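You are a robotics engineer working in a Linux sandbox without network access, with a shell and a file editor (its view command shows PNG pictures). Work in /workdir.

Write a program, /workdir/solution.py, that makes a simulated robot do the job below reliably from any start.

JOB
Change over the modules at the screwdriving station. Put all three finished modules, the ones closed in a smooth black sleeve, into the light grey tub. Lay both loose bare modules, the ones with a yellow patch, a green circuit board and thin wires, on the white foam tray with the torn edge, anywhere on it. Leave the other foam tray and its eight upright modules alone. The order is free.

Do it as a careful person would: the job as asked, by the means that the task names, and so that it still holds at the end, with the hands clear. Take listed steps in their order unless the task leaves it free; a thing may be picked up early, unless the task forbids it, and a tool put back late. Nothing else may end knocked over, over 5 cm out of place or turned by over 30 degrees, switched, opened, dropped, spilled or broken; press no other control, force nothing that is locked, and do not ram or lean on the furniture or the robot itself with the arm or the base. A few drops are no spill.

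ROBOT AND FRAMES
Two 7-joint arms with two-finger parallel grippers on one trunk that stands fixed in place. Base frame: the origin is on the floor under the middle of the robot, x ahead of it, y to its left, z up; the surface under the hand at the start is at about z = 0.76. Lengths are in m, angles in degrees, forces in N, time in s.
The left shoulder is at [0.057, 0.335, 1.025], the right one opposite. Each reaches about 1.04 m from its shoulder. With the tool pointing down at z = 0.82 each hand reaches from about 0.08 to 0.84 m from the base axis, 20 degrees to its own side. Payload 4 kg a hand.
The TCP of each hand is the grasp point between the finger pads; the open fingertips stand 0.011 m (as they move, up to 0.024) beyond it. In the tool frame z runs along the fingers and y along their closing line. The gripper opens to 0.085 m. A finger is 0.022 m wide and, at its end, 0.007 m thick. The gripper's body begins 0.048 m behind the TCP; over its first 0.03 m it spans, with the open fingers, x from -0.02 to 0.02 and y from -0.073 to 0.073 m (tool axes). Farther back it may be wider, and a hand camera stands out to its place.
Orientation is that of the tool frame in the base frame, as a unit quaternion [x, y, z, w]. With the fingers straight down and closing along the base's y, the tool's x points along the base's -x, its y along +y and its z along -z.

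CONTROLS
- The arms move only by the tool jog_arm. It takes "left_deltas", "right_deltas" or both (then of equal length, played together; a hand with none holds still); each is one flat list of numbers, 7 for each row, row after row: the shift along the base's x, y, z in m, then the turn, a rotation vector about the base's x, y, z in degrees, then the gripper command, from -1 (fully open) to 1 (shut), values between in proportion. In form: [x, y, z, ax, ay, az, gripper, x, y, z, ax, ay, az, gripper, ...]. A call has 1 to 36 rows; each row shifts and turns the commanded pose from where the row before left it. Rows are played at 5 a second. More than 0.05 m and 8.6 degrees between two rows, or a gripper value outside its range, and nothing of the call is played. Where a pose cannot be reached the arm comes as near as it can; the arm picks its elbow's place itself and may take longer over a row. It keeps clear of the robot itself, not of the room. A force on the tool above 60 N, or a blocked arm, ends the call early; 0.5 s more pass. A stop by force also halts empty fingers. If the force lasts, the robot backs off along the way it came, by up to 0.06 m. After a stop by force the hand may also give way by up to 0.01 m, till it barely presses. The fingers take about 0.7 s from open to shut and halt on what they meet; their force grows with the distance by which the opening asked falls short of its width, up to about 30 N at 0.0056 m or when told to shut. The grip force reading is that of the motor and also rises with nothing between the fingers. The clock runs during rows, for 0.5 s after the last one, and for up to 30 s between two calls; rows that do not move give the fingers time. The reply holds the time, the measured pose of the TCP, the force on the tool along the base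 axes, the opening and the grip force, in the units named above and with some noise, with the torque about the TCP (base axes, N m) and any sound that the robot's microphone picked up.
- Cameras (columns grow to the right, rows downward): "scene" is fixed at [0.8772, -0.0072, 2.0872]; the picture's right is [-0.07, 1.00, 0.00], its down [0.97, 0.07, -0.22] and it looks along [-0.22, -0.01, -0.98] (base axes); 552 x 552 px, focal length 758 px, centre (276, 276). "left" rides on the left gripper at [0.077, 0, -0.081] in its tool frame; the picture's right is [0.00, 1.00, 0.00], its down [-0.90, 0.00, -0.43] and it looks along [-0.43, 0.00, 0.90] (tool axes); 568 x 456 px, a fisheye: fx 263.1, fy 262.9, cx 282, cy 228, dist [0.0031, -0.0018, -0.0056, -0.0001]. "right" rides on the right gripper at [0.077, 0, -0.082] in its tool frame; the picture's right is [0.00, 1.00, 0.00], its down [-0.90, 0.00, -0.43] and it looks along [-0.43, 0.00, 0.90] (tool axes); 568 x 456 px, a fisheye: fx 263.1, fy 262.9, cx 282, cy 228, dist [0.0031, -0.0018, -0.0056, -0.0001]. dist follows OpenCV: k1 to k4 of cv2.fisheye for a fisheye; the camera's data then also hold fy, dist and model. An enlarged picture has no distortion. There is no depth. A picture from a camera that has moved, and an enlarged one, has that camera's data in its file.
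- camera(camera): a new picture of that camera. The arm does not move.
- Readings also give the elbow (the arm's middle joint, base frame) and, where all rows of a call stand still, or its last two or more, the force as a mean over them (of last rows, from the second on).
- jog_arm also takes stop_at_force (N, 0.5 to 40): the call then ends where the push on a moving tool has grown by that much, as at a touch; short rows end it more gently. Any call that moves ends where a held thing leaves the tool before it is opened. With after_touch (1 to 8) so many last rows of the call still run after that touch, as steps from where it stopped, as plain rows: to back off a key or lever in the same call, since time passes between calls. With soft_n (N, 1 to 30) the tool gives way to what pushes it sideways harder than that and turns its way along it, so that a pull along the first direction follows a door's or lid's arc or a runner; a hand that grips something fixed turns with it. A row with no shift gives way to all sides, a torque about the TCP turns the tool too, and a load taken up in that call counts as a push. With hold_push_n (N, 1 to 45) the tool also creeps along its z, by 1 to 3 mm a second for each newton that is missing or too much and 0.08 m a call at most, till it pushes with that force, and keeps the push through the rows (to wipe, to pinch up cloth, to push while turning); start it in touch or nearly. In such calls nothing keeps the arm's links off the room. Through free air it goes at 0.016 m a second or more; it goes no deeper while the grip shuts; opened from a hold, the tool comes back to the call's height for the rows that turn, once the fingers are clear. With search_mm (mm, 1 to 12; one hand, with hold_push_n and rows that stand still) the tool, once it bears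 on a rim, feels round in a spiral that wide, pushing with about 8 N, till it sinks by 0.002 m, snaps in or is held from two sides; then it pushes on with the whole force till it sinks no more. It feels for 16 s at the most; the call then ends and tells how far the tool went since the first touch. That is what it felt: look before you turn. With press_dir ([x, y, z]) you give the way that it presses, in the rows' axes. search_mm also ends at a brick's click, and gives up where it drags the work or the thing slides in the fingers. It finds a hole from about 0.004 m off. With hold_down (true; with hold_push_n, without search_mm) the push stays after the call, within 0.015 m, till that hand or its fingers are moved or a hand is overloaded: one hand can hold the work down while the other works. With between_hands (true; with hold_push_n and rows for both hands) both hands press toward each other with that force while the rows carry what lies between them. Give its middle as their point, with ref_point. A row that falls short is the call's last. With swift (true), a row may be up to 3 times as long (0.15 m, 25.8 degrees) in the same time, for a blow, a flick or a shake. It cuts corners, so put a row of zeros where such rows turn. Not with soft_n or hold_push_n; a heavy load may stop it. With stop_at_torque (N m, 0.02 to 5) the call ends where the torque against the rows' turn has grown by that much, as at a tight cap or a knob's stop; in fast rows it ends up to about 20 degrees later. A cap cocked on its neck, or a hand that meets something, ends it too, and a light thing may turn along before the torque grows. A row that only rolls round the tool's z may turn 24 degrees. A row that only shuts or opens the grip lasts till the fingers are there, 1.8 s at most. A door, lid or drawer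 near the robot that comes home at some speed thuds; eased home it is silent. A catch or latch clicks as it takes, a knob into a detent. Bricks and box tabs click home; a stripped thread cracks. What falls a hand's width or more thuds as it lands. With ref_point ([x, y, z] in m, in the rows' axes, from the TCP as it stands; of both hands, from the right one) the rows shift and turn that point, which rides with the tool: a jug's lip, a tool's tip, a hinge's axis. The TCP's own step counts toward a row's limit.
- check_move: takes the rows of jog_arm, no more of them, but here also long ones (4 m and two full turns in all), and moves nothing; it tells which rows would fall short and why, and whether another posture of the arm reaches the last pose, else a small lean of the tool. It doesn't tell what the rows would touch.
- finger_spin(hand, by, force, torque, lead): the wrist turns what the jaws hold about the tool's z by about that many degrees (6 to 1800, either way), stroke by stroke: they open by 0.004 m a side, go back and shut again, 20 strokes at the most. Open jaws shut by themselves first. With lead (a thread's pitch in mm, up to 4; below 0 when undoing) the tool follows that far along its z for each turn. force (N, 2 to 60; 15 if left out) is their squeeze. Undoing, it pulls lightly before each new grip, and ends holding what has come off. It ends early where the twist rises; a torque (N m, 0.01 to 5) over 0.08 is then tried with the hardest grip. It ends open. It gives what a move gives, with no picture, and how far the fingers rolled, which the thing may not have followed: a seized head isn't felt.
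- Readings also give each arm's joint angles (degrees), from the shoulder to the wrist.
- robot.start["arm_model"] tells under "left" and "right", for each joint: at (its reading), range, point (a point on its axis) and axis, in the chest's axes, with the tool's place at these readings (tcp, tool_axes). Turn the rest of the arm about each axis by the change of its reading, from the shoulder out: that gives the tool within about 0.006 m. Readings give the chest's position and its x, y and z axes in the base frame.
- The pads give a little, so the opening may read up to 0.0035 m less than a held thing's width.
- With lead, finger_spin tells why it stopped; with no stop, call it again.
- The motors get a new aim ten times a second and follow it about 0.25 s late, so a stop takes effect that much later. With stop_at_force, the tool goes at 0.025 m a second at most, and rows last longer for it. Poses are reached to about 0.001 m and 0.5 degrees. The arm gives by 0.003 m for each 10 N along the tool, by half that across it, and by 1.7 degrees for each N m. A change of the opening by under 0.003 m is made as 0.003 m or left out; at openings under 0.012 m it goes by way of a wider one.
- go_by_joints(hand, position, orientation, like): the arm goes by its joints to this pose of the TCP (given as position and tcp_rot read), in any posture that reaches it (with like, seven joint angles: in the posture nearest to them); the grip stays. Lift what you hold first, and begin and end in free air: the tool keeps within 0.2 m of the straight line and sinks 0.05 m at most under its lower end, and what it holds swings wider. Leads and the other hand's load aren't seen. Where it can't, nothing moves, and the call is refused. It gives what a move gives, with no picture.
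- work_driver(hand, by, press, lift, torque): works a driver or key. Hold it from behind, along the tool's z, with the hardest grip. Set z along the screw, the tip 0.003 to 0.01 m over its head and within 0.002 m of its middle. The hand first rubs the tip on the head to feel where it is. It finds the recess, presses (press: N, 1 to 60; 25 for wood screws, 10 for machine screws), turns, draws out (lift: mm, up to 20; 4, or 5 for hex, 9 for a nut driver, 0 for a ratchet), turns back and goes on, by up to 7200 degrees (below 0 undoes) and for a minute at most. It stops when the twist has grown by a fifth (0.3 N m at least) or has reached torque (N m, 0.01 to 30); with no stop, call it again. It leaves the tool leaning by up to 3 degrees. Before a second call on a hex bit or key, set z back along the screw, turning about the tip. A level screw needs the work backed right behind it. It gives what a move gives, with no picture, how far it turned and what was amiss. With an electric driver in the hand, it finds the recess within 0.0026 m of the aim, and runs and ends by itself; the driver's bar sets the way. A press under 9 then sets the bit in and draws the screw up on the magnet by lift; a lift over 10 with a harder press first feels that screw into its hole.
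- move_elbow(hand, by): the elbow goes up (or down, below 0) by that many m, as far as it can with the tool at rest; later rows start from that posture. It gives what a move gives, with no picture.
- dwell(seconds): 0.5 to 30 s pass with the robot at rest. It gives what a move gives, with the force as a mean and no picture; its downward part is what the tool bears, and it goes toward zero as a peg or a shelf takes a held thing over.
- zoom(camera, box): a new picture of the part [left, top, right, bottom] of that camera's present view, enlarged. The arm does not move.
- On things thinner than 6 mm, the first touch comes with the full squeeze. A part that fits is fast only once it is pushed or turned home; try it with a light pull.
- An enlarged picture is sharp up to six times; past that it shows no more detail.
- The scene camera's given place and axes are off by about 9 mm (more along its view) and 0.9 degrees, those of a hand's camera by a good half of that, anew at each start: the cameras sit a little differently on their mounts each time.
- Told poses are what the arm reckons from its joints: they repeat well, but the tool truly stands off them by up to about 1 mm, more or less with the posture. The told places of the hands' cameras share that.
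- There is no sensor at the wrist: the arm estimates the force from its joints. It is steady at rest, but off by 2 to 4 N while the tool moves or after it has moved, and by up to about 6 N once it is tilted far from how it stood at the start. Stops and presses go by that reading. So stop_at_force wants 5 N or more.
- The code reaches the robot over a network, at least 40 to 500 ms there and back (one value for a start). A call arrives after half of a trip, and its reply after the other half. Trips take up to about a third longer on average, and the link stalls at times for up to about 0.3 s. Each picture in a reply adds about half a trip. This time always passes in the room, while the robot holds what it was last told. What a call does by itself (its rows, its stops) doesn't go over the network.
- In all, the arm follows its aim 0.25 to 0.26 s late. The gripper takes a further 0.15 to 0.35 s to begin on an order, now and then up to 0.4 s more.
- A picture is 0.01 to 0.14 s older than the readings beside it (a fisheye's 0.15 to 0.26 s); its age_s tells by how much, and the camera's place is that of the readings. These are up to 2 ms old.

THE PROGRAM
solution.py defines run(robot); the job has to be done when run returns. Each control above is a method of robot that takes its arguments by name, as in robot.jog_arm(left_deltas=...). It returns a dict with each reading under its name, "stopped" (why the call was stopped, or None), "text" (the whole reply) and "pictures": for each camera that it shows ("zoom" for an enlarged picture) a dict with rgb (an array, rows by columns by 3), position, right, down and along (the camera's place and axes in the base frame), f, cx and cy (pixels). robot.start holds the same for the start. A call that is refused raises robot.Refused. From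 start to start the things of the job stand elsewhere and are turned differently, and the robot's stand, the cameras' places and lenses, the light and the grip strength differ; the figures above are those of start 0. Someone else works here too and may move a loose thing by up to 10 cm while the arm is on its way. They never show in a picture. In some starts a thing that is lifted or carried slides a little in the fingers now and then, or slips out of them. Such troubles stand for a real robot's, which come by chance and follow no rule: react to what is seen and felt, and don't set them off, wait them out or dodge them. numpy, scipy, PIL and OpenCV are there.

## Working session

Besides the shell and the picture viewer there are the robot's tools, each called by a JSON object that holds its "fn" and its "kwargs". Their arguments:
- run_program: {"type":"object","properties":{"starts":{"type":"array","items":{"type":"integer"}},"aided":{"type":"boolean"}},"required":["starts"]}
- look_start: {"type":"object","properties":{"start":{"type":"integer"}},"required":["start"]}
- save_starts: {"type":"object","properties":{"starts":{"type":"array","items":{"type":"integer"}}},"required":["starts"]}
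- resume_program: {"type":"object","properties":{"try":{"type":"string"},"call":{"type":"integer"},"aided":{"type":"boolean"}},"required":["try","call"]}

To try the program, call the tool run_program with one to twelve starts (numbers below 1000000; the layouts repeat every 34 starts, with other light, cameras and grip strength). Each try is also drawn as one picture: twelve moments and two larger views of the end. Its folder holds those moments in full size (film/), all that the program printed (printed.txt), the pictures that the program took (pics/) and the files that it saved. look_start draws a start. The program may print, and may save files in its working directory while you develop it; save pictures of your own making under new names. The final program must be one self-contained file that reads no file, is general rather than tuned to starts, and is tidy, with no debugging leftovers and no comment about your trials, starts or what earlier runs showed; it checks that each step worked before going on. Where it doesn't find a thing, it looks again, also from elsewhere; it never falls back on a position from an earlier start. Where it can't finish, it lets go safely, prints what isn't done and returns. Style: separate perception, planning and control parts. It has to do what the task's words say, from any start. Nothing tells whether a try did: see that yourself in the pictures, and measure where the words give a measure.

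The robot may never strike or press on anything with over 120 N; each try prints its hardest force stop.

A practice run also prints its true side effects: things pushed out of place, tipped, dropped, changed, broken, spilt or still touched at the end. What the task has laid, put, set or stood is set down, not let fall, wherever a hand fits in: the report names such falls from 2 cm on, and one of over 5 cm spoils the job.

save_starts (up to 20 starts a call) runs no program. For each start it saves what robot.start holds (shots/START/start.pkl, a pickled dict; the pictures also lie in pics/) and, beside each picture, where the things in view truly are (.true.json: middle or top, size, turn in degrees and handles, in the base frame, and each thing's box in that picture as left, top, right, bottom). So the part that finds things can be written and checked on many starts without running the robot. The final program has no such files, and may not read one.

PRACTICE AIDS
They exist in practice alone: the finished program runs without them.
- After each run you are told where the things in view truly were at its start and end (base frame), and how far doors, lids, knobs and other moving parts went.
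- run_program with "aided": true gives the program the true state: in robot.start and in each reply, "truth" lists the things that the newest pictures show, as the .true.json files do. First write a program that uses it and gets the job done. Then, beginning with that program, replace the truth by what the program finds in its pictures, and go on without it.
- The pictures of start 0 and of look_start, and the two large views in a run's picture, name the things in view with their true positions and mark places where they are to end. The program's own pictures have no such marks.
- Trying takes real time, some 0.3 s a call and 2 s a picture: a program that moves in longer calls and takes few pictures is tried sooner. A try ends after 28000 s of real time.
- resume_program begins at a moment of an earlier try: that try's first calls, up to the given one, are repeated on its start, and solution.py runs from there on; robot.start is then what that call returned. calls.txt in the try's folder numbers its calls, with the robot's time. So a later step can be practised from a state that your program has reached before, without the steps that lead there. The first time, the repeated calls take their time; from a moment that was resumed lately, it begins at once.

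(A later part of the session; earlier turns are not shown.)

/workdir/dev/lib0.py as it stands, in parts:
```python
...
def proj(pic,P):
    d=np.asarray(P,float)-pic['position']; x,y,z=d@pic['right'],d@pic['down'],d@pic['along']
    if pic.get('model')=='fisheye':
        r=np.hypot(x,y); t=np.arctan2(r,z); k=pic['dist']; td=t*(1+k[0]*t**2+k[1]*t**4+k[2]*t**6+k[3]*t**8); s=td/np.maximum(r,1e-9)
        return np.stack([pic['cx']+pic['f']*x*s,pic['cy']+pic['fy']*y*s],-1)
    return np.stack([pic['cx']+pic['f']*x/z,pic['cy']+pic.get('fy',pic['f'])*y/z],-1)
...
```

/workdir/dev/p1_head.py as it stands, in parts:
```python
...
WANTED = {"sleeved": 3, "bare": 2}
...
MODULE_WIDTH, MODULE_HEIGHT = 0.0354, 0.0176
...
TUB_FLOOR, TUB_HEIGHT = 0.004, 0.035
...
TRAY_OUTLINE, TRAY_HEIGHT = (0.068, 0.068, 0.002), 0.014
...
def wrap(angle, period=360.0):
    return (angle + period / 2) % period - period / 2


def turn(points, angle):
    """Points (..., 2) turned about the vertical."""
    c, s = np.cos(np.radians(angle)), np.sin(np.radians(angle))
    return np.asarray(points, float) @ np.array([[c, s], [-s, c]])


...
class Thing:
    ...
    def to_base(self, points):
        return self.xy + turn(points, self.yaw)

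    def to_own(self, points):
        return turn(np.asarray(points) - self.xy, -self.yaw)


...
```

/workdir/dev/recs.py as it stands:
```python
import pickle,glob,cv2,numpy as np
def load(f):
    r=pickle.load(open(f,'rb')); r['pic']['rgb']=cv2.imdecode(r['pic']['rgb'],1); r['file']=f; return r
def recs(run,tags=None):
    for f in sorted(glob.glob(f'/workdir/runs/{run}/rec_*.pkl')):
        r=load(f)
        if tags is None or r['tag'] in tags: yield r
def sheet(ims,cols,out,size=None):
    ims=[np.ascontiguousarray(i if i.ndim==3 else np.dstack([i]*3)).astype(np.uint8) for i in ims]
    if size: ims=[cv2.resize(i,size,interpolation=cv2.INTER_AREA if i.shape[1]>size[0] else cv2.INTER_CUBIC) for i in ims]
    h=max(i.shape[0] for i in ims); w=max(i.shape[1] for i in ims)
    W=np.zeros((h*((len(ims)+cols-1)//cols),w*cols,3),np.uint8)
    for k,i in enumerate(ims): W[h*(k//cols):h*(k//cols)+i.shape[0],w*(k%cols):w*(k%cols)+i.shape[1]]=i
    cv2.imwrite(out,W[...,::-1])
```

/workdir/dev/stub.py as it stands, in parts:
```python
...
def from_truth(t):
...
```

View /workdir/pics/a.png

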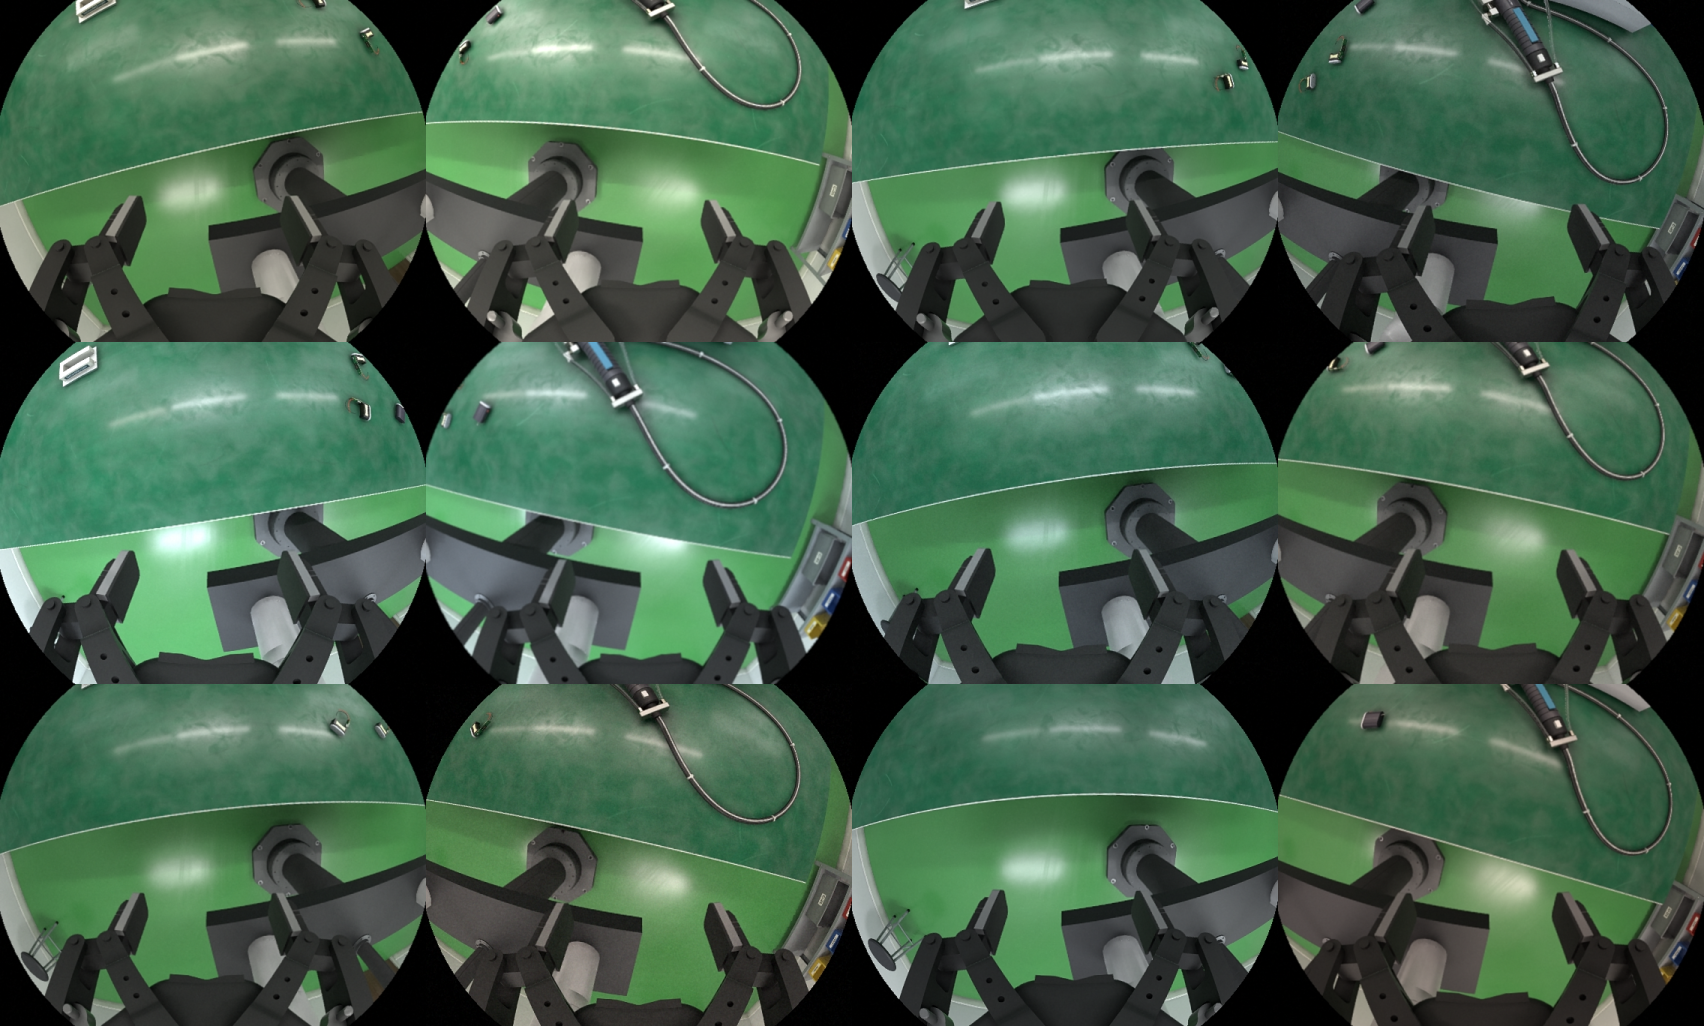

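View /workdir/pics/b.png

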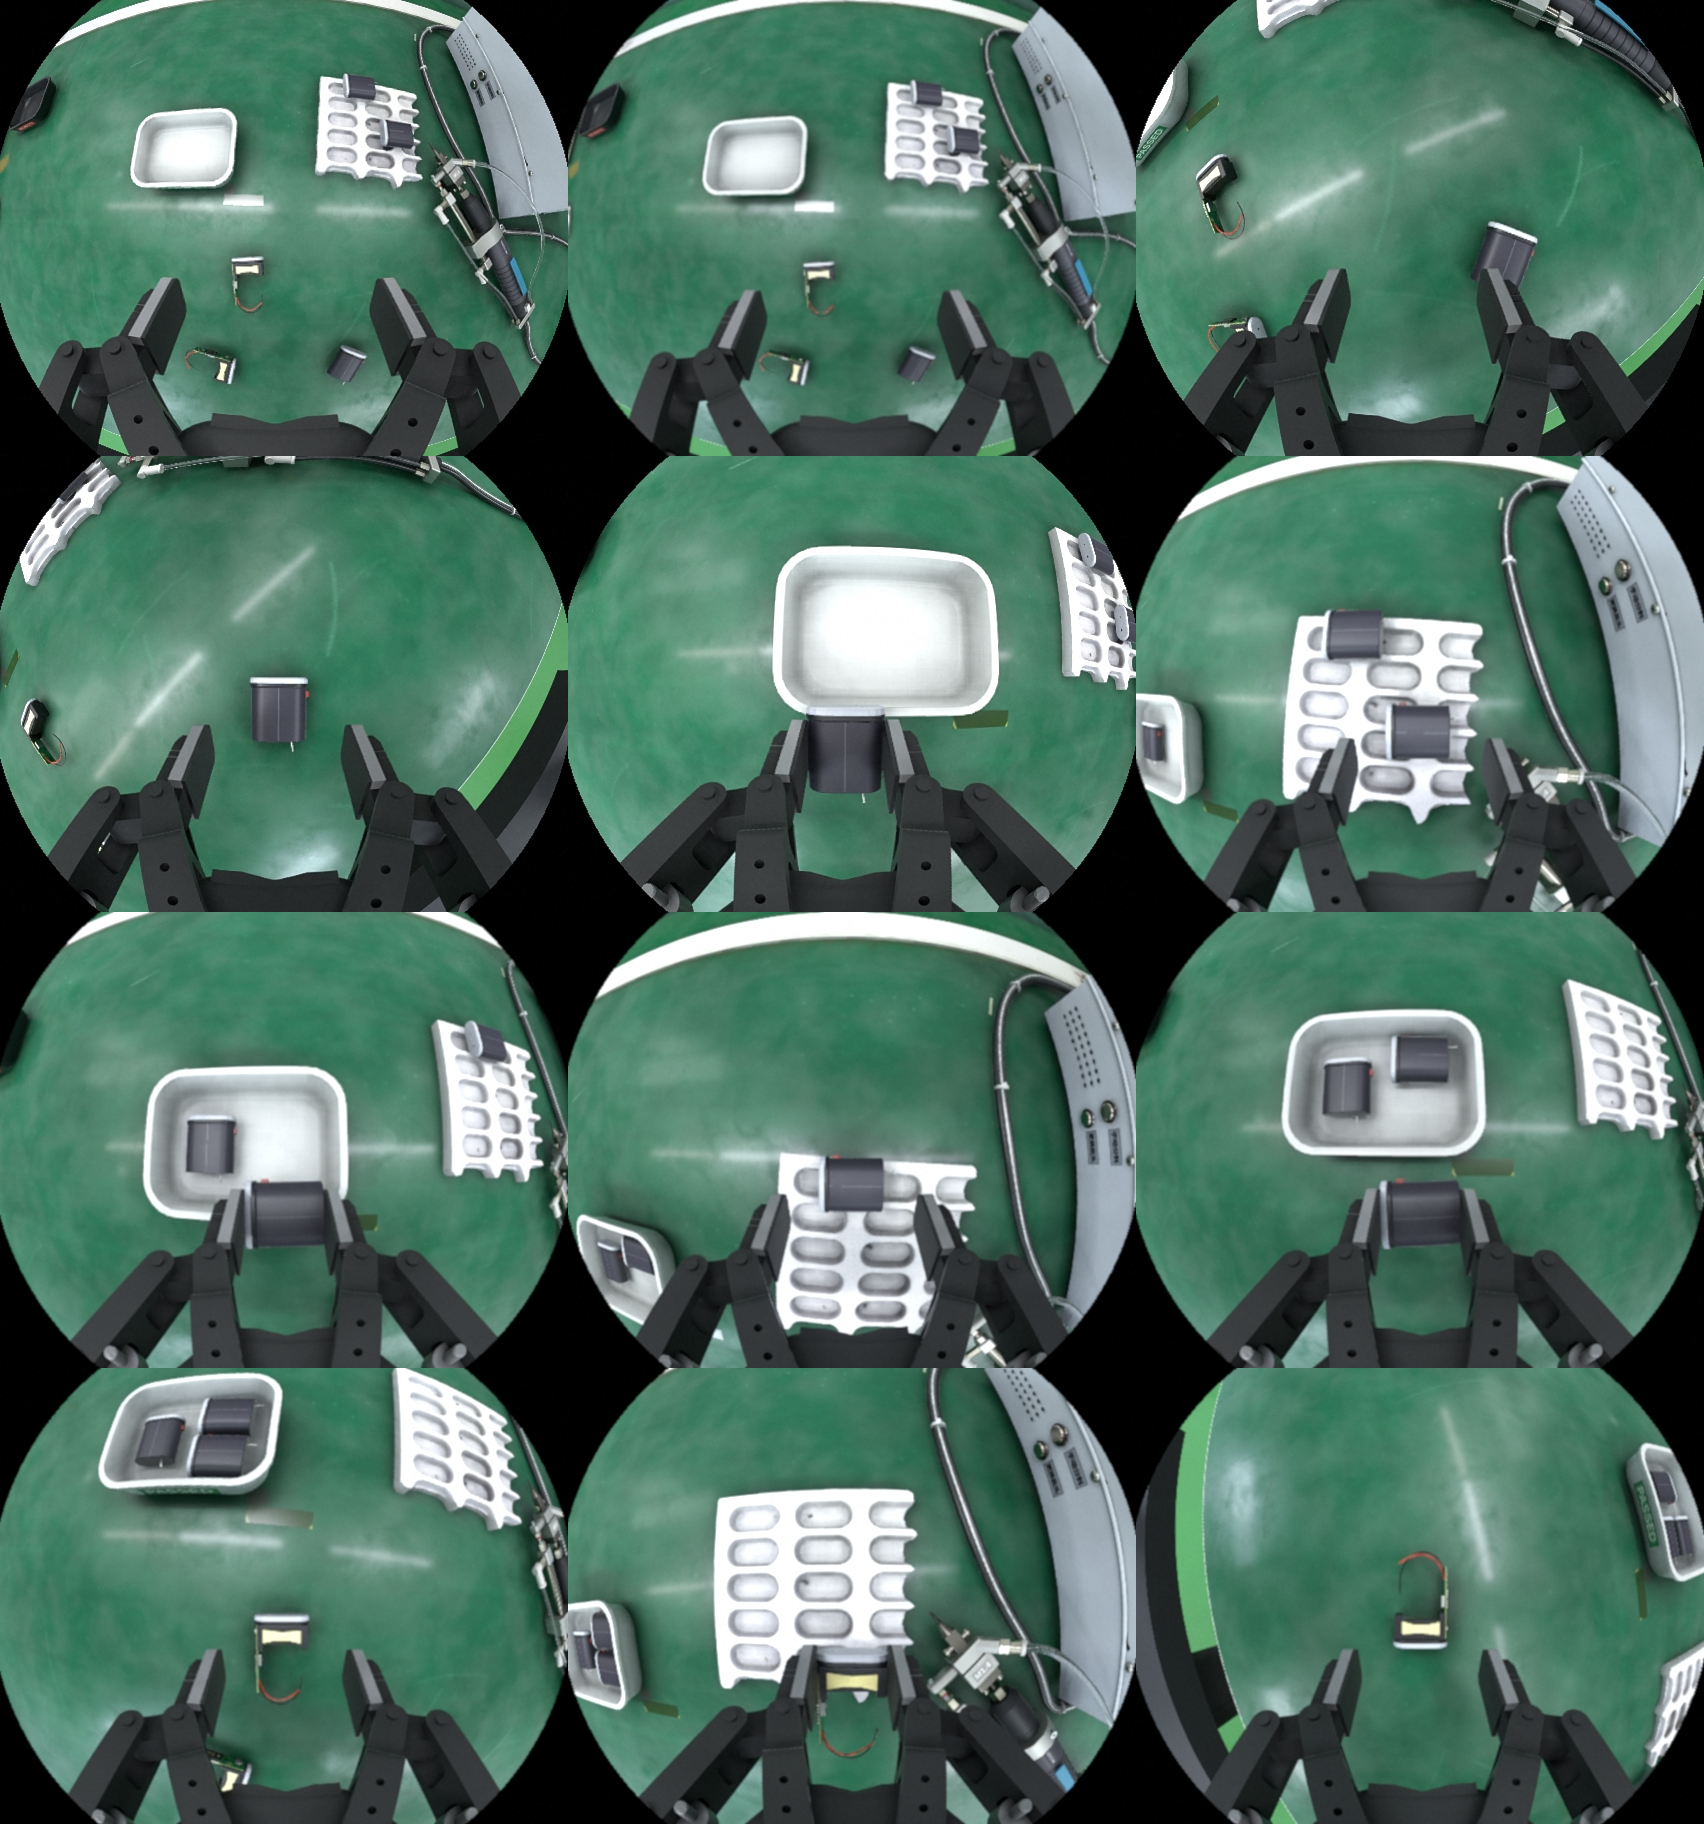

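```bash
cd /workdir/dev; cat > crop.py <<'E'
import sys; sys.path.insert(0,'/workdir/dev')
from recs import *; from lib0 import proj
exec(open('/workdir/dev/p1_head.py').read()); exec(open('/workdir/dev/stub.py').read())
def ortho(p,c,yaw,z,half,res):
    n=int(2*half/res); a=(np.arange(n)-n/2+.5)*res; U,V=np.meshgrid(a,-a)
    P=np.dstack([c+turn(np.dstack([U,V]),yaw),0*U+z]); uv=(proj(p,P)-.5).astype(np.float32)
    return cv2.remap(p['rgb'],uv[...,0],uv[...,1],cv2.INTER_CUBIC)
if __name__=='__main__':
    S=[];B=[];T=[]
    for s in (0,1,2,3,10,11):
        k=0;kb=0
        for r in recs(f'006_start{s}',['look']):
            for t in from_truth(r['truth']):
                d=np.linalg.norm(t.xy-r['pic']['position'][:2])
                if t.kind=='sleeved' and d<0.06 and k<8 and r['held'] is None: S.append(ortho(r['pic'],t.xy,t.yaw,t.z+.012,.04,.0004)); k+=1
                if t.kind=='bare' and d<0.06 and kb<2 and r['held'] is None: B.append(ortho(r['pic'],t.to_base((.02,0)),t.yaw,t.z+.014,.045,.0003)); kb+=1
                if t.kind=='tray' and d<0.07 and r['held'] and r['held'][0]=='bare' and len(T)<8: T.append(ortho(r['pic'],t.xy,t.yaw,.774,.09,.0005))
    sheet(S,8,'../pics/a.png'); sheet(B,5,'../pics/b.png'); sheet(T,4,'../pics/c.png')
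E
python crop.py
```

```text
(no output)
```

View /workdir/pics/a.png

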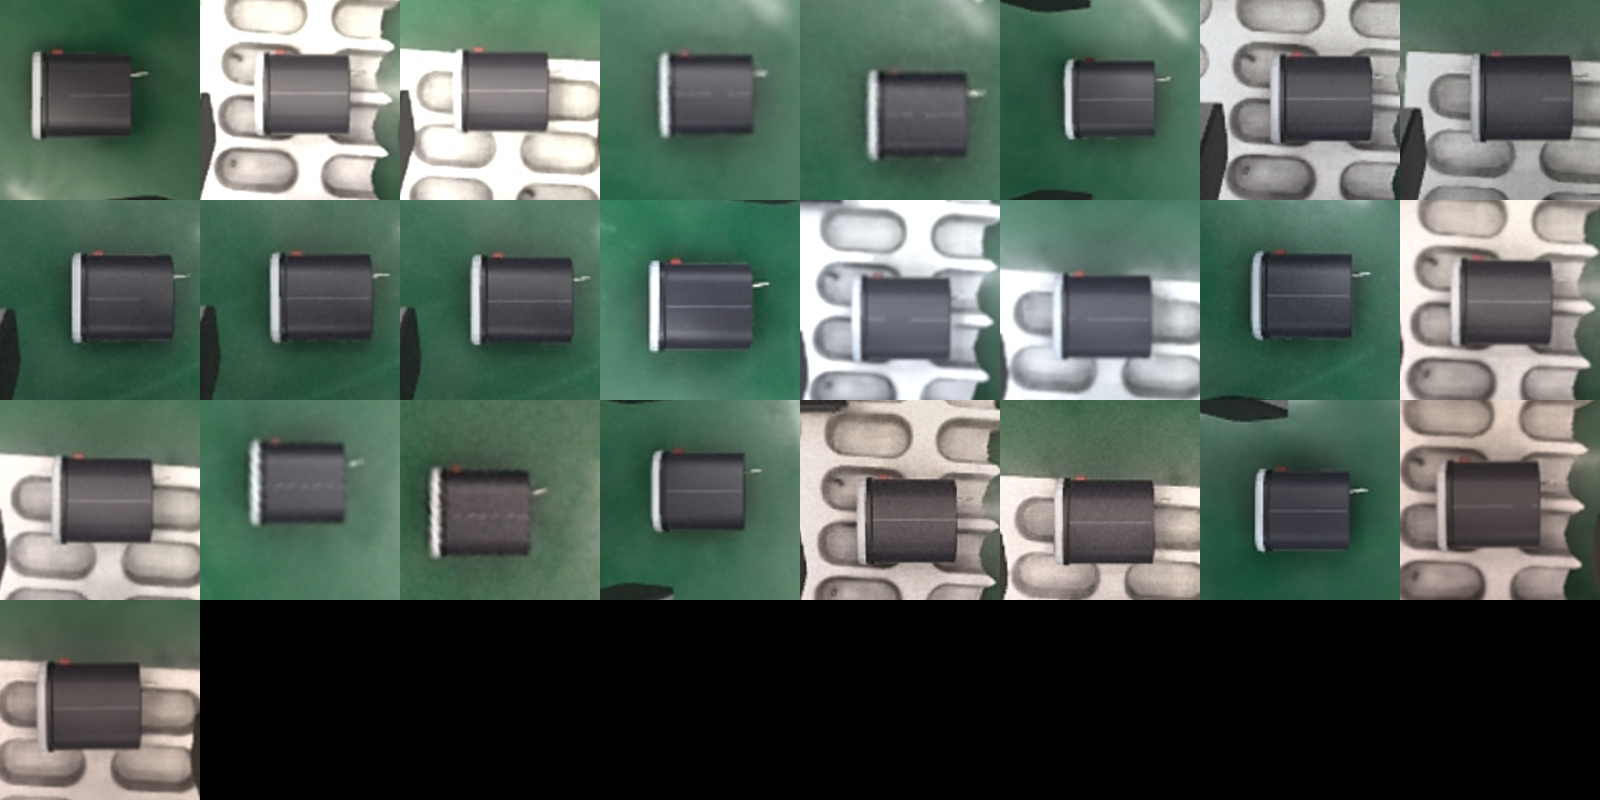

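View /workdir/pics/b.png

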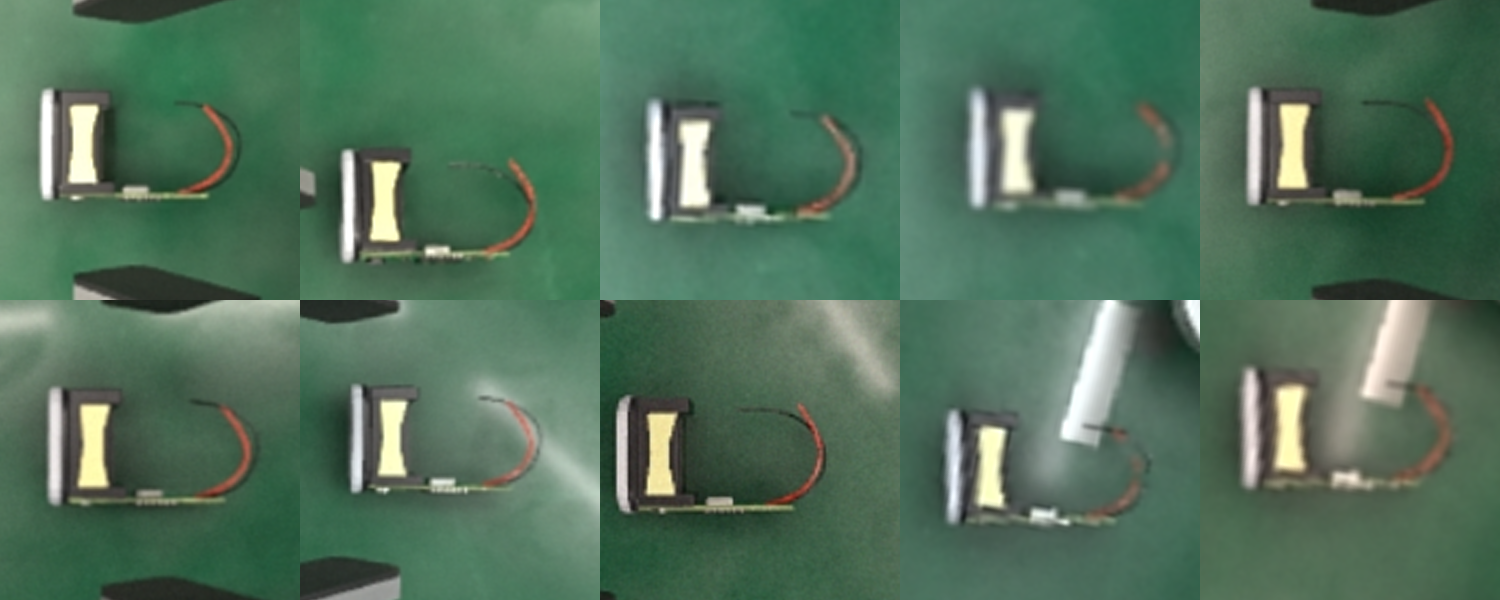

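View /workdir/pics/c.png

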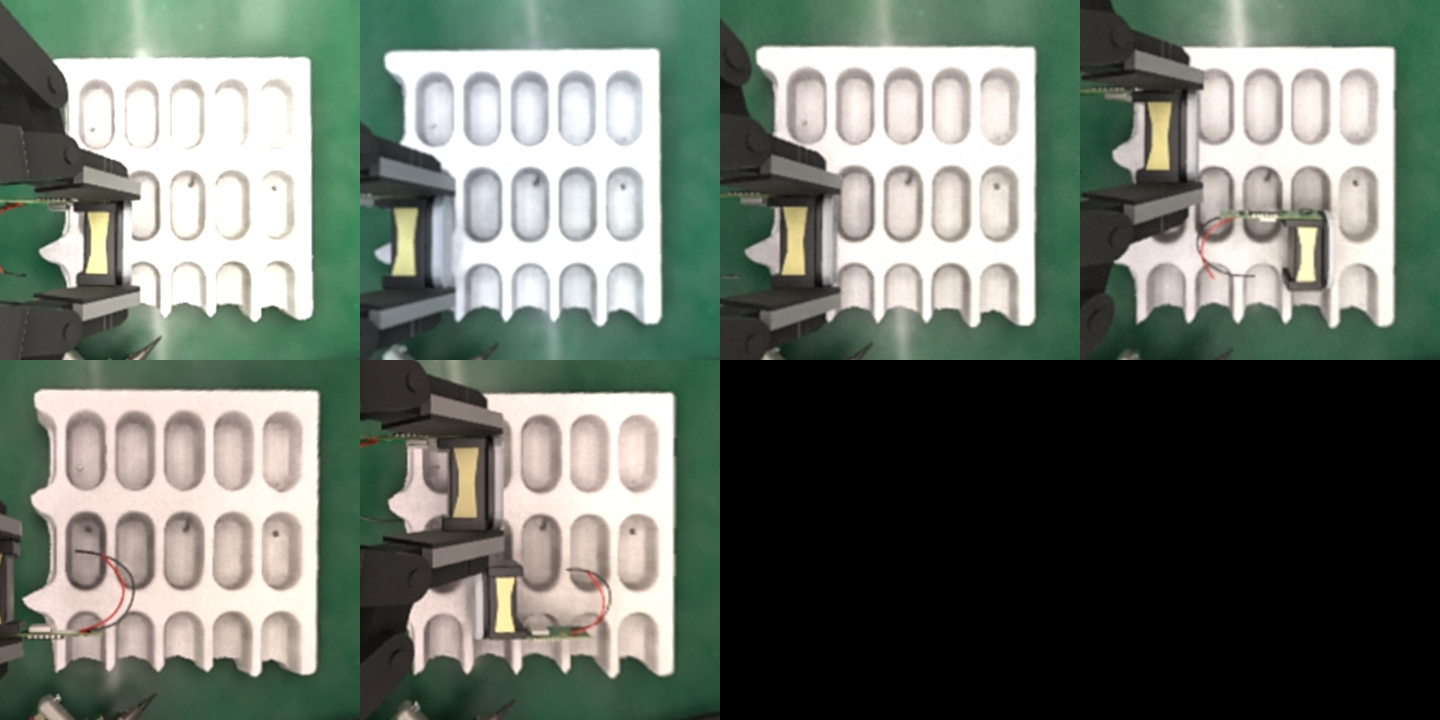

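```bash
cd /workdir/dev; cat > p2a_match.py <<'E'


# ----------------------------------------------------------------------------------------------
# Perception: things are drawn as the camera would see them and their edges compared with the picture's
# ----------------------------------------------------------------------------------------------

GREEN, WHITE, PALE, GREY, DARK, BLACK = (55, 115, 80), (230,) * 3, (185,) * 3, (120,) * 3, (72,) * 3, (42,) * 3
YELLOW, RED, BOARD = (235, 230, 160), (170, 70, 55), (45, 75, 40)
# Rows: brightness, greenness and warmth of logarithmic R, G and B.
OPPONENTS = np.float32([[1 / 3, 1 / 3, 1 / 3], [-1.0, 2.0, -1.0], [0.7, 0.0, -0.7]])


def rounded(half_a, half_b, radius):
    """Corner points of a rounded rectangle about the origin."""
    angles = np.radians([90 * quarter + 22.5 * k for quarter in range(4) for k in range(5)])
    signs = np.repeat([(1, 1), (-1, 1), (-1, -1), (1, -1)], 5, axis=0)
    return signs * (half_a - radius, half_b - radius) + radius * np.stack([np.cos(angles), np.sin(angles)], axis=1)


def block(x, y, z):
    return np.array(list(product(x, y, z))) / 1000


def barrel(x, half_width, half_height):
    """A length of module: an oval section along x. Sizes of parts are given in mm."""
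    section = rounded(half_width, half_height, half_height) + (0, 500 * MODULE_HEIGHT)
    return np.array([(end, *point) for end in x for point in section]) / 1000


def slab(outline, z, middle=(0, 0)):
    return np.array([(*point, level) for level in z for point in rounded(*outline) + middle]) / 1000


def wire(points):
    return [np.array([np.add(end, step) for end in pair for step in block(*[(-600, 600)] * 3)]) / 1000
            for pair in zip(points, points[1:])]


# Convex parts as (layer, colour, corners). Later layers cover earlier ones, nearer parts farther ones.
CAP = [(0, PALE, barrel((-19.4, -15.8), 17.7, 8.8)), (0, BLACK, barrel((-15.8, -13.2), 17.4, 8.6))]
PARTS = {
    "sleeved": CAP + [(-1, RED, block((-11.5, -7.5), (16, 18.9), (7, 11))),
                      (-1, PALE, block((19, 27), (8, 9), (8.3, 9.3))),
                      (0, BLACK, barrel((-13.2, 19.4), 17.0, 8.3)),
                      (1, DARK, block((-13.2, 19.4), (-12, 12), (16.5, 17.1))),
                      (2, GREY, block((-12, 19.4), (-0.15, 0.15), (17.1,)))],
    "bare": [(layer, colour, corners + (0.0089, 0, 0)) for layer, colour, corners in CAP]
    + [(-1, RED, piece) for piece in wire([(35, -15, 9), (44, -11, 9), (49, -3, 9), (49, 4, 9), (43, 13, 9)])]
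    + [(-1, BOARD, block((-4, 41), (-17, -15.6), (2, 15))),
       (0, BLACK, block((-4.2, 8), (-15.5, 15.5), (1.5, 15.5))),
       (0, BLACK, block((8, 11), (12.5, 16), (3, 14))), (0, BLACK, block((8, 11), (-15.5, -12.5), (3, 14))),
       (1, YELLOW, block((-0.3, 6.3), (-12, 11.5), (16,))),
       (1, PALE, block((15.5, 22.5), (-15.5, -13), (9, 13)))],
    "tub": [(0, GREY, np.vstack([slab((61, 44.5, 21), (0,)), slab((63.7, 47.3, 23), (35,))])),
            (1, WHITE, slab((63.7, 47.3, 23), (35,))), (2, PALE, slab((59, 42.7, 18.5), (35,)))],
    "tray": [(0, WHITE, block((-60, 67.5), (-60, 69), (0, 14))),
             (0, WHITE, block((-69, -60), (57, 69), (0, 14))), (0, WHITE, block((-68, -60), (10, 21), (0, 14))),
             (0, WHITE, block((-70, -60), (-39, -27), (0, 14)))]
    + [(1, PALE, slab((9.5, half, 9.4), (14,), (-45 + 23.7 * column, y)))
       for column in range(5) for y, half in ((39.5, 19), (-8.5, 19), (-49, 11.5))],
}
# Height above a thing's underside at which the picture is flattened to look for it.
LEVELS = {"sleeved": 0.012, "bare": 0.014, "tub": TUB_HEIGHT, "tray": TRAY_HEIGHT}


def edges(colours):
    """Gradients of the opponent colours along x and y, levelled so that all clear edges count alike."""
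    opponents = cv2.GaussianBlur(np.log(colours + np.float32(20)) @ OPPONENTS.T, (0, 0), 0.9)
    gradient = np.dstack([cv2.Sobel(opponents, -1, *order, scale=1 / 8) for order in ((1, 0), (0, 1))])
    return gradient / np.sqrt((gradient ** 2).sum(axis=2, keepdims=True) + np.float32(0.07 ** 2))


def paint(shapes, low, size, cell, ground):
    """Convex shapes (colour, points) drawn in their order on a grid whose rows run along x from `low`."""
    canvas = np.full((3 * size[0], 3 * size[1], 3), ground, np.uint8)
    for colour, points in shapes:
        pixels = np.int32(np.round(16 * (3 * (points - low) / cell + 1)))[:, ::-1]
        cv2.fillConvexPoly(canvas, cv2.convexHull(np.ascontiguousarray(pixels)), colour, cv2.LINE_8, 4)
    return cv2.resize(canvas, (int(size[1]), int(size[0])), interpolation=cv2.INTER_AREA).astype(np.float32)


def peak_offset(values, index):
    """Where the true peak lies beside the best sample, in samples."""
    if not 0 < index < len(values) - 1:
        return 0.0
    before, best, after = values[index - 1:index + 2]
    return 0.5 * (after - before) / max(2 * best - before - after, 1e-9)


class View:
    """A picture with its camera; `hidden` solids (arrays of corners) mask what they cover."""

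    def __init__(self, picture, position, axes, hidden=()):
        self.picture, self.position, self.axes = picture, position, axes
        self.rgb = np.float32(picture["rgb"])
        self.open = np.uint8(picture["rgb"].max(axis=2) > 0)
        if "dist" in picture:
            rows, columns = np.indices(self.open.shape)
            self.open = np.uint8(np.hypot(columns - picture["cx"], rows - picture["cy"]) < 1.05 * picture["f"])
        for corners in hidden:
            cv2.fillConvexPoly(self.open, cv2.convexHull(np.int32(self.project(corners))), 0)

    def project(self, points):
        picture = self.picture
        x, y, z = np.moveaxis((points - self.position) @ self.axes.T, -1, 0)
        scale = 1 / np.maximum(z, 1e-3)
        if "dist" in picture:
            radius = np.hypot(x, y) + 1e-9
            angle = np.arctan2(radius, z)
            scale = angle * np.polyval([*picture["dist"][::-1], 1], angle ** 2) / radius
        return np.stack([picture["cx"] + picture["f"] * x * scale,
                         picture["cy"] + picture.get("fy", picture["f"]) * y * scale], axis=-1)

    def cast(self, points, z):
        """Where points appear on the level plane at height z."""
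        rays = points - self.position
        return self.position[:2] + rays[:, :2] * (z - self.position[2]) / rays[:, 2:]

    def flatten(self, low, size, cell, z):
        """The picture's colours on a level grid, and which cells it shows."""
        x, y = np.meshgrid(*[low[k] + cell * (np.arange(2 * size[k]) - 0.5) / 2 for k in (0, 1)], indexing="ij")
        pixels = np.float32(self.project(np.dstack([x, y, np.full_like(x, z)])) - 0.5)
        colours = cv2.resize(cv2.remap(self.rgb, pixels, None, cv2.INTER_LINEAR, None, cv2.BORDER_REPLICATE),
                             None, None, 0.5, 0.5, cv2.INTER_AREA)
        shown = cv2.remap(self.open, pixels[::2, ::2], None, cv2.INTER_NEAREST)
        return colours, np.float32(cv2.erode(shown, np.ones((5, 5), np.uint8)))

    def shapes(self, thing):
        """The thing's parts as they appear on its level, in drawing order."""
        eye = thing.to_own(self.position[:2])[0]
        ordered = sorted(PARTS[thing.kind], key=lambda part: (part[0], -max(part[2][:, 0].min() - eye,
                                                                             eye - part[2][:, 0].max())))
        return [(colour, self.cast(np.column_stack([thing.to_base(corners[:, :2]), thing.z + corners[:, 2]]),
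                                   thing.z + LEVELS[thing.kind])) for _, colour, corners in ordered]

    def likeness(self, guess, ground, reach, yaws, cell):
        """How well the thing fits at each turn and each shift up to `reach`: an array (turns, x, y) up to 1."""
        steps = int(np.ceil(reach / cell))
        drawings = [self.shapes(replace(guess, yaw=yaw)) for yaw in yaws]
        spans = [np.vstack([points for _, points in shapes]) for shapes in drawings]
        low = np.vstack(spans).min(axis=0) - 4 * cell
        boxes = [(np.int32((span.min(axis=0) - low) / cell) - 3, np.int32(np.ptp(span, axis=0) / cell) + 9) for span in spans]
        size = np.max([first + count for first, count in boxes], axis=0) + 2 * steps
        colours, shown = self.flatten(low - steps * cell, size, cell, guess.z + LEVELS[guess.kind])
        seen = edges(colours) * shown[..., None]
        layers = [np.ascontiguousarray(layer) for layer in (seen[..., :3], seen[..., 3:], (seen ** 2).sum(axis=2), shown)]
        scores = []
        for shapes, (first, count) in zip(drawings, boxes):
            drawing = paint(shapes, low + first * cell, count, cell, ground)
            model = edges(drawing)
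            strength = (model ** 2).sum(axis=2)
            area = np.float32((strength > 0.05) | (drawing != np.float32(ground)).any(axis=2))
            window = tuple(slice(first[k], first[k] + count[k] + 2 * steps) for k in (0, 1))
            along_x, along_y, busy, visible = [cv2.matchTemplate(layer[window], template, cv2.TM_CCORR) for layer, template
                                               in zip(layers, (model[..., :3], model[..., 3:], area, strength))]
            floor = 0.6 * strength.sum()
            scores.append((along_x + along_y) / np.sqrt(np.maximum(busy, 0.6 * floor) * np.maximum(visible, floor)))
        return np.array(scores)

    def fit(self, guess, ground, reach, turns, cell):
        """The best fitting thing near a guess, and its likeness; `turns` are evenly spaced changes of its turn."""
        scores = self.likeness(guess, ground, reach, guess.yaw + np.asarray(turns), cell)
        k, i, j = np.unravel_index(np.argmax(scores), scores.shape)
        shift = np.array([i + peak_offset(scores[k, :, j], i), j + peak_offset(scores[k, i], j)]) - scores.shape[1] // 2
        yaw = guess.yaw + np.interp(k + peak_offset(scores.max(axis=(1, 2)), k), range(len(turns)), turns)
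        return replace(guess, xy=guess.xy + cell * shift, yaw=wrap(yaw)), float(scores[k, i, j])
E
cat > base.py <<'E'
import sys,time; sys.path.insert(0,'/workdir/dev')
from recs import *
import pickle
exec(open('/workdir/dev/p1_head.py').read()); exec(open('/workdir/dev/stub.py').read()); exec(open('/workdir/dev/p2a_match.py').read())
def axes_of(p): return np.array([p['right'],p['down'],p['along']])
def ground_of(t): return GREEN if t.kind in('tub','tray') or t.z<0.762 or t.z>0.79 else PALE if t.z<0.77 else WHITE
def side(view,t,ground,cell=0.0005,half=0.045,mid=(0,0)):
    low=t.to_base(mid)-half; n=int(2*half/cell)
    c,s=view.flatten(low,(n,n),cell,t.z+LEVELS[t.kind]); d=paint(view.shapes(t),low,(n,n),cell,ground)
    e=np.sqrt((edges(d)**2).sum(2)); o=c*(0.5+0.5*s[...,None]); o2=o.copy(); 
    o2[cv2.Canny(np.uint8(d),20,40)>0]=(255,0,255)
    return np.hstack([o2,d])[::-1,::-1]
E
cat > t1.py <<'E'
from base import *
ims={k:[] for k in PARTS}
for s in (0,2,10):
    for r in recs(f'006_start{s}',['look']):
        p=r['pic']; v=View(p,p['position'],axes_of(p))
        for t in from_truth(r['truth']):
            d=np.linalg.norm(t.xy-p['position'][:2])
            if d<0.1 and t.z<0.79 and len(ims[t.kind])<(12 if t.kind in WANTED else 4):
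                g=ground_of(t); t0=time.time()
                f,sc=v.fit(t,g,0.015,[-10,0,10],0.0015); f,sc2=v.fit(f,g,0.003,np.arange(-6,7,2),0.0006)
                print(s,t,np.round((f.xy-t.xy)*1000,1),round(wrap(f.yaw-t.yaw),1),round(sc,2),round(sc2,2),round(time.time()-t0,2))
                ims[t.kind].append(side(v,f,g,*{'sleeved':(.00035,.035),'bare':(.00045,.045,(.02,0))}.get(t.kind,(.00085,.085))))
sheet(sum(ims.values(),[]),4,'../pics/a.png')
E
python t1.py
```

```text
0 sleeved(0.6405,-0.0378,132.0,z0.760) [ 7.7 -1.5] 0.6 0.85 0.78 0.11
0 sleeved(0.6405,-0.0378,132.0,z0.760) [ 3.  -1.5] 1.0 0.85 0.75 0.09
0 sleeved(0.6405,-0.0378,132.0,z0.760) [ 3.5 -6.8] -0.1 0.83 0.83 0.09
0 tub(0.8160,0.1020,-87.0,z0.760) [ 8.1 -0.9] -1.2 0.7 0.74 0.28
0 sleeved(0.8588,-0.1532,-87.0,z0.774) [ 2.1 -1.6] 0.7 0.7 0.55 0.08
0 sleeved(0.9208,-0.1062,-87.0,z0.774) [-2.3 -4.5] 4.0 0.49 0.37 0.08
0 tray(0.8695,-0.1230,-1.0,z0.760) [ 1.9 -8. ] 0.5 0.38 0.23 0.39
0 tub(0.8160,0.1020,-87.0,z0.760) [-0.8 -6.1] -1.2 0.34 0.27 0.26
0 sleeved(0.8138,0.1272,-177.0,z0.764) [ 0.2 -4.6] -0.9 0.81 0.64 0.08
0 sleeved(0.9208,-0.1062,-87.0,z0.774) [ 3.3 -0.9] 0.1 0.61 0.55 0.08
0 tray(0.8695,-0.1230,-1.0,z0.760) [ 4.7 -3.5] -0.7 0.24 0.19 0.37
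0 sleeved(0.8358,0.0758,-87.0,z0.764) [-3.5 -1.6] 0.1 0.8 0.61 0.08
0 tub(0.8150,0.0980,-87.0,z0.760) [1.3 0.9] -1.9 0.28 0.22 0.26
0 sleeved(0.8118,0.1266,-171.0,z0.764) [-1.  -4.6] 0.3 0.76 0.65 0.08
0 bare(0.5688,0.0446,-154.0,z0.760) [ 3.2 -0.5] -1.1 0.75 0.55 0.1
0 tray(0.8695,-0.1230,-1.0,z0.760) [-0.9 -7.8] -0.4 0.35 0.21 0.36
0 bare(0.5773,0.1699,102.0,z0.760) [15.6  1. ] -0.4 0.76 0.7 0.08
0 bare(0.5416,0.1760,103.0,z0.760) [0.4 3.3] -0.8 0.76 0.64 0.08
0 tray(0.8695,-0.1230,-1.0,z0.760) [-2.6 -5.2] 0.1 0.44 0.27 0.35
2 bare(0.6149,0.0495,-176.0,z0.760) [-1.1  4.1] -1.5 0.74 0.59 0.08
2 bare(0.6149,0.0495,-176.0,z0.760) [-7.1 -0.3] -1.6 0.76 0.62 0.09
2 sleeved(0.4636,-0.1207,134.0,z0.760) [2.3 3.1] 0.2 0.67 0.64 0.08
2 sleeved(0.4636,-0.1207,134.0,z0.760) [2.  1.5] -0.1 0.83 0.82 0.08
2 tub(0.7500,0.1290,-91.0,z0.760) [ 0.2 -1.3] 0.8 0.56 0.38 0.24
2 sleeved(0.7751,-0.1292,-91.0,z0.774) [-7.9 -0.6] -0.1 0.77 0.68 0.07
2 bare(0.6149,0.0495,-176.0,z0.760) [ 1.4 -4.4] -12.0 0.26 0.22 0.09
2 bare(0.6149,0.0495,-176.0,z0.760) [-8.3 -0.9] -1.8 0.77 0.67 0.08
2 bare(0.4864,0.0790,77.0,z0.760) [-0.1 -7.2] -1.5 0.77 0.64 0.09
10 bare(0.5649,-0.0211,-50.0,z0.760) [3.2 2.4] 1.5 0.62 0.5 0.11
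10 bare(0.5506,0.1263,-37.0,z0.760) [-7.5  4.4] -2.1 0.73 0.58 0.11
10 bare(0.6189,0.0476,-28.0,z0.760) [-8.3  3.2] -2.4 0.73 0.57 0.1
10 bare(0.8452,-0.1153,-7.0,z0.774) [-8.5  1. ] -0.7 0.67 0.61 0.09
```

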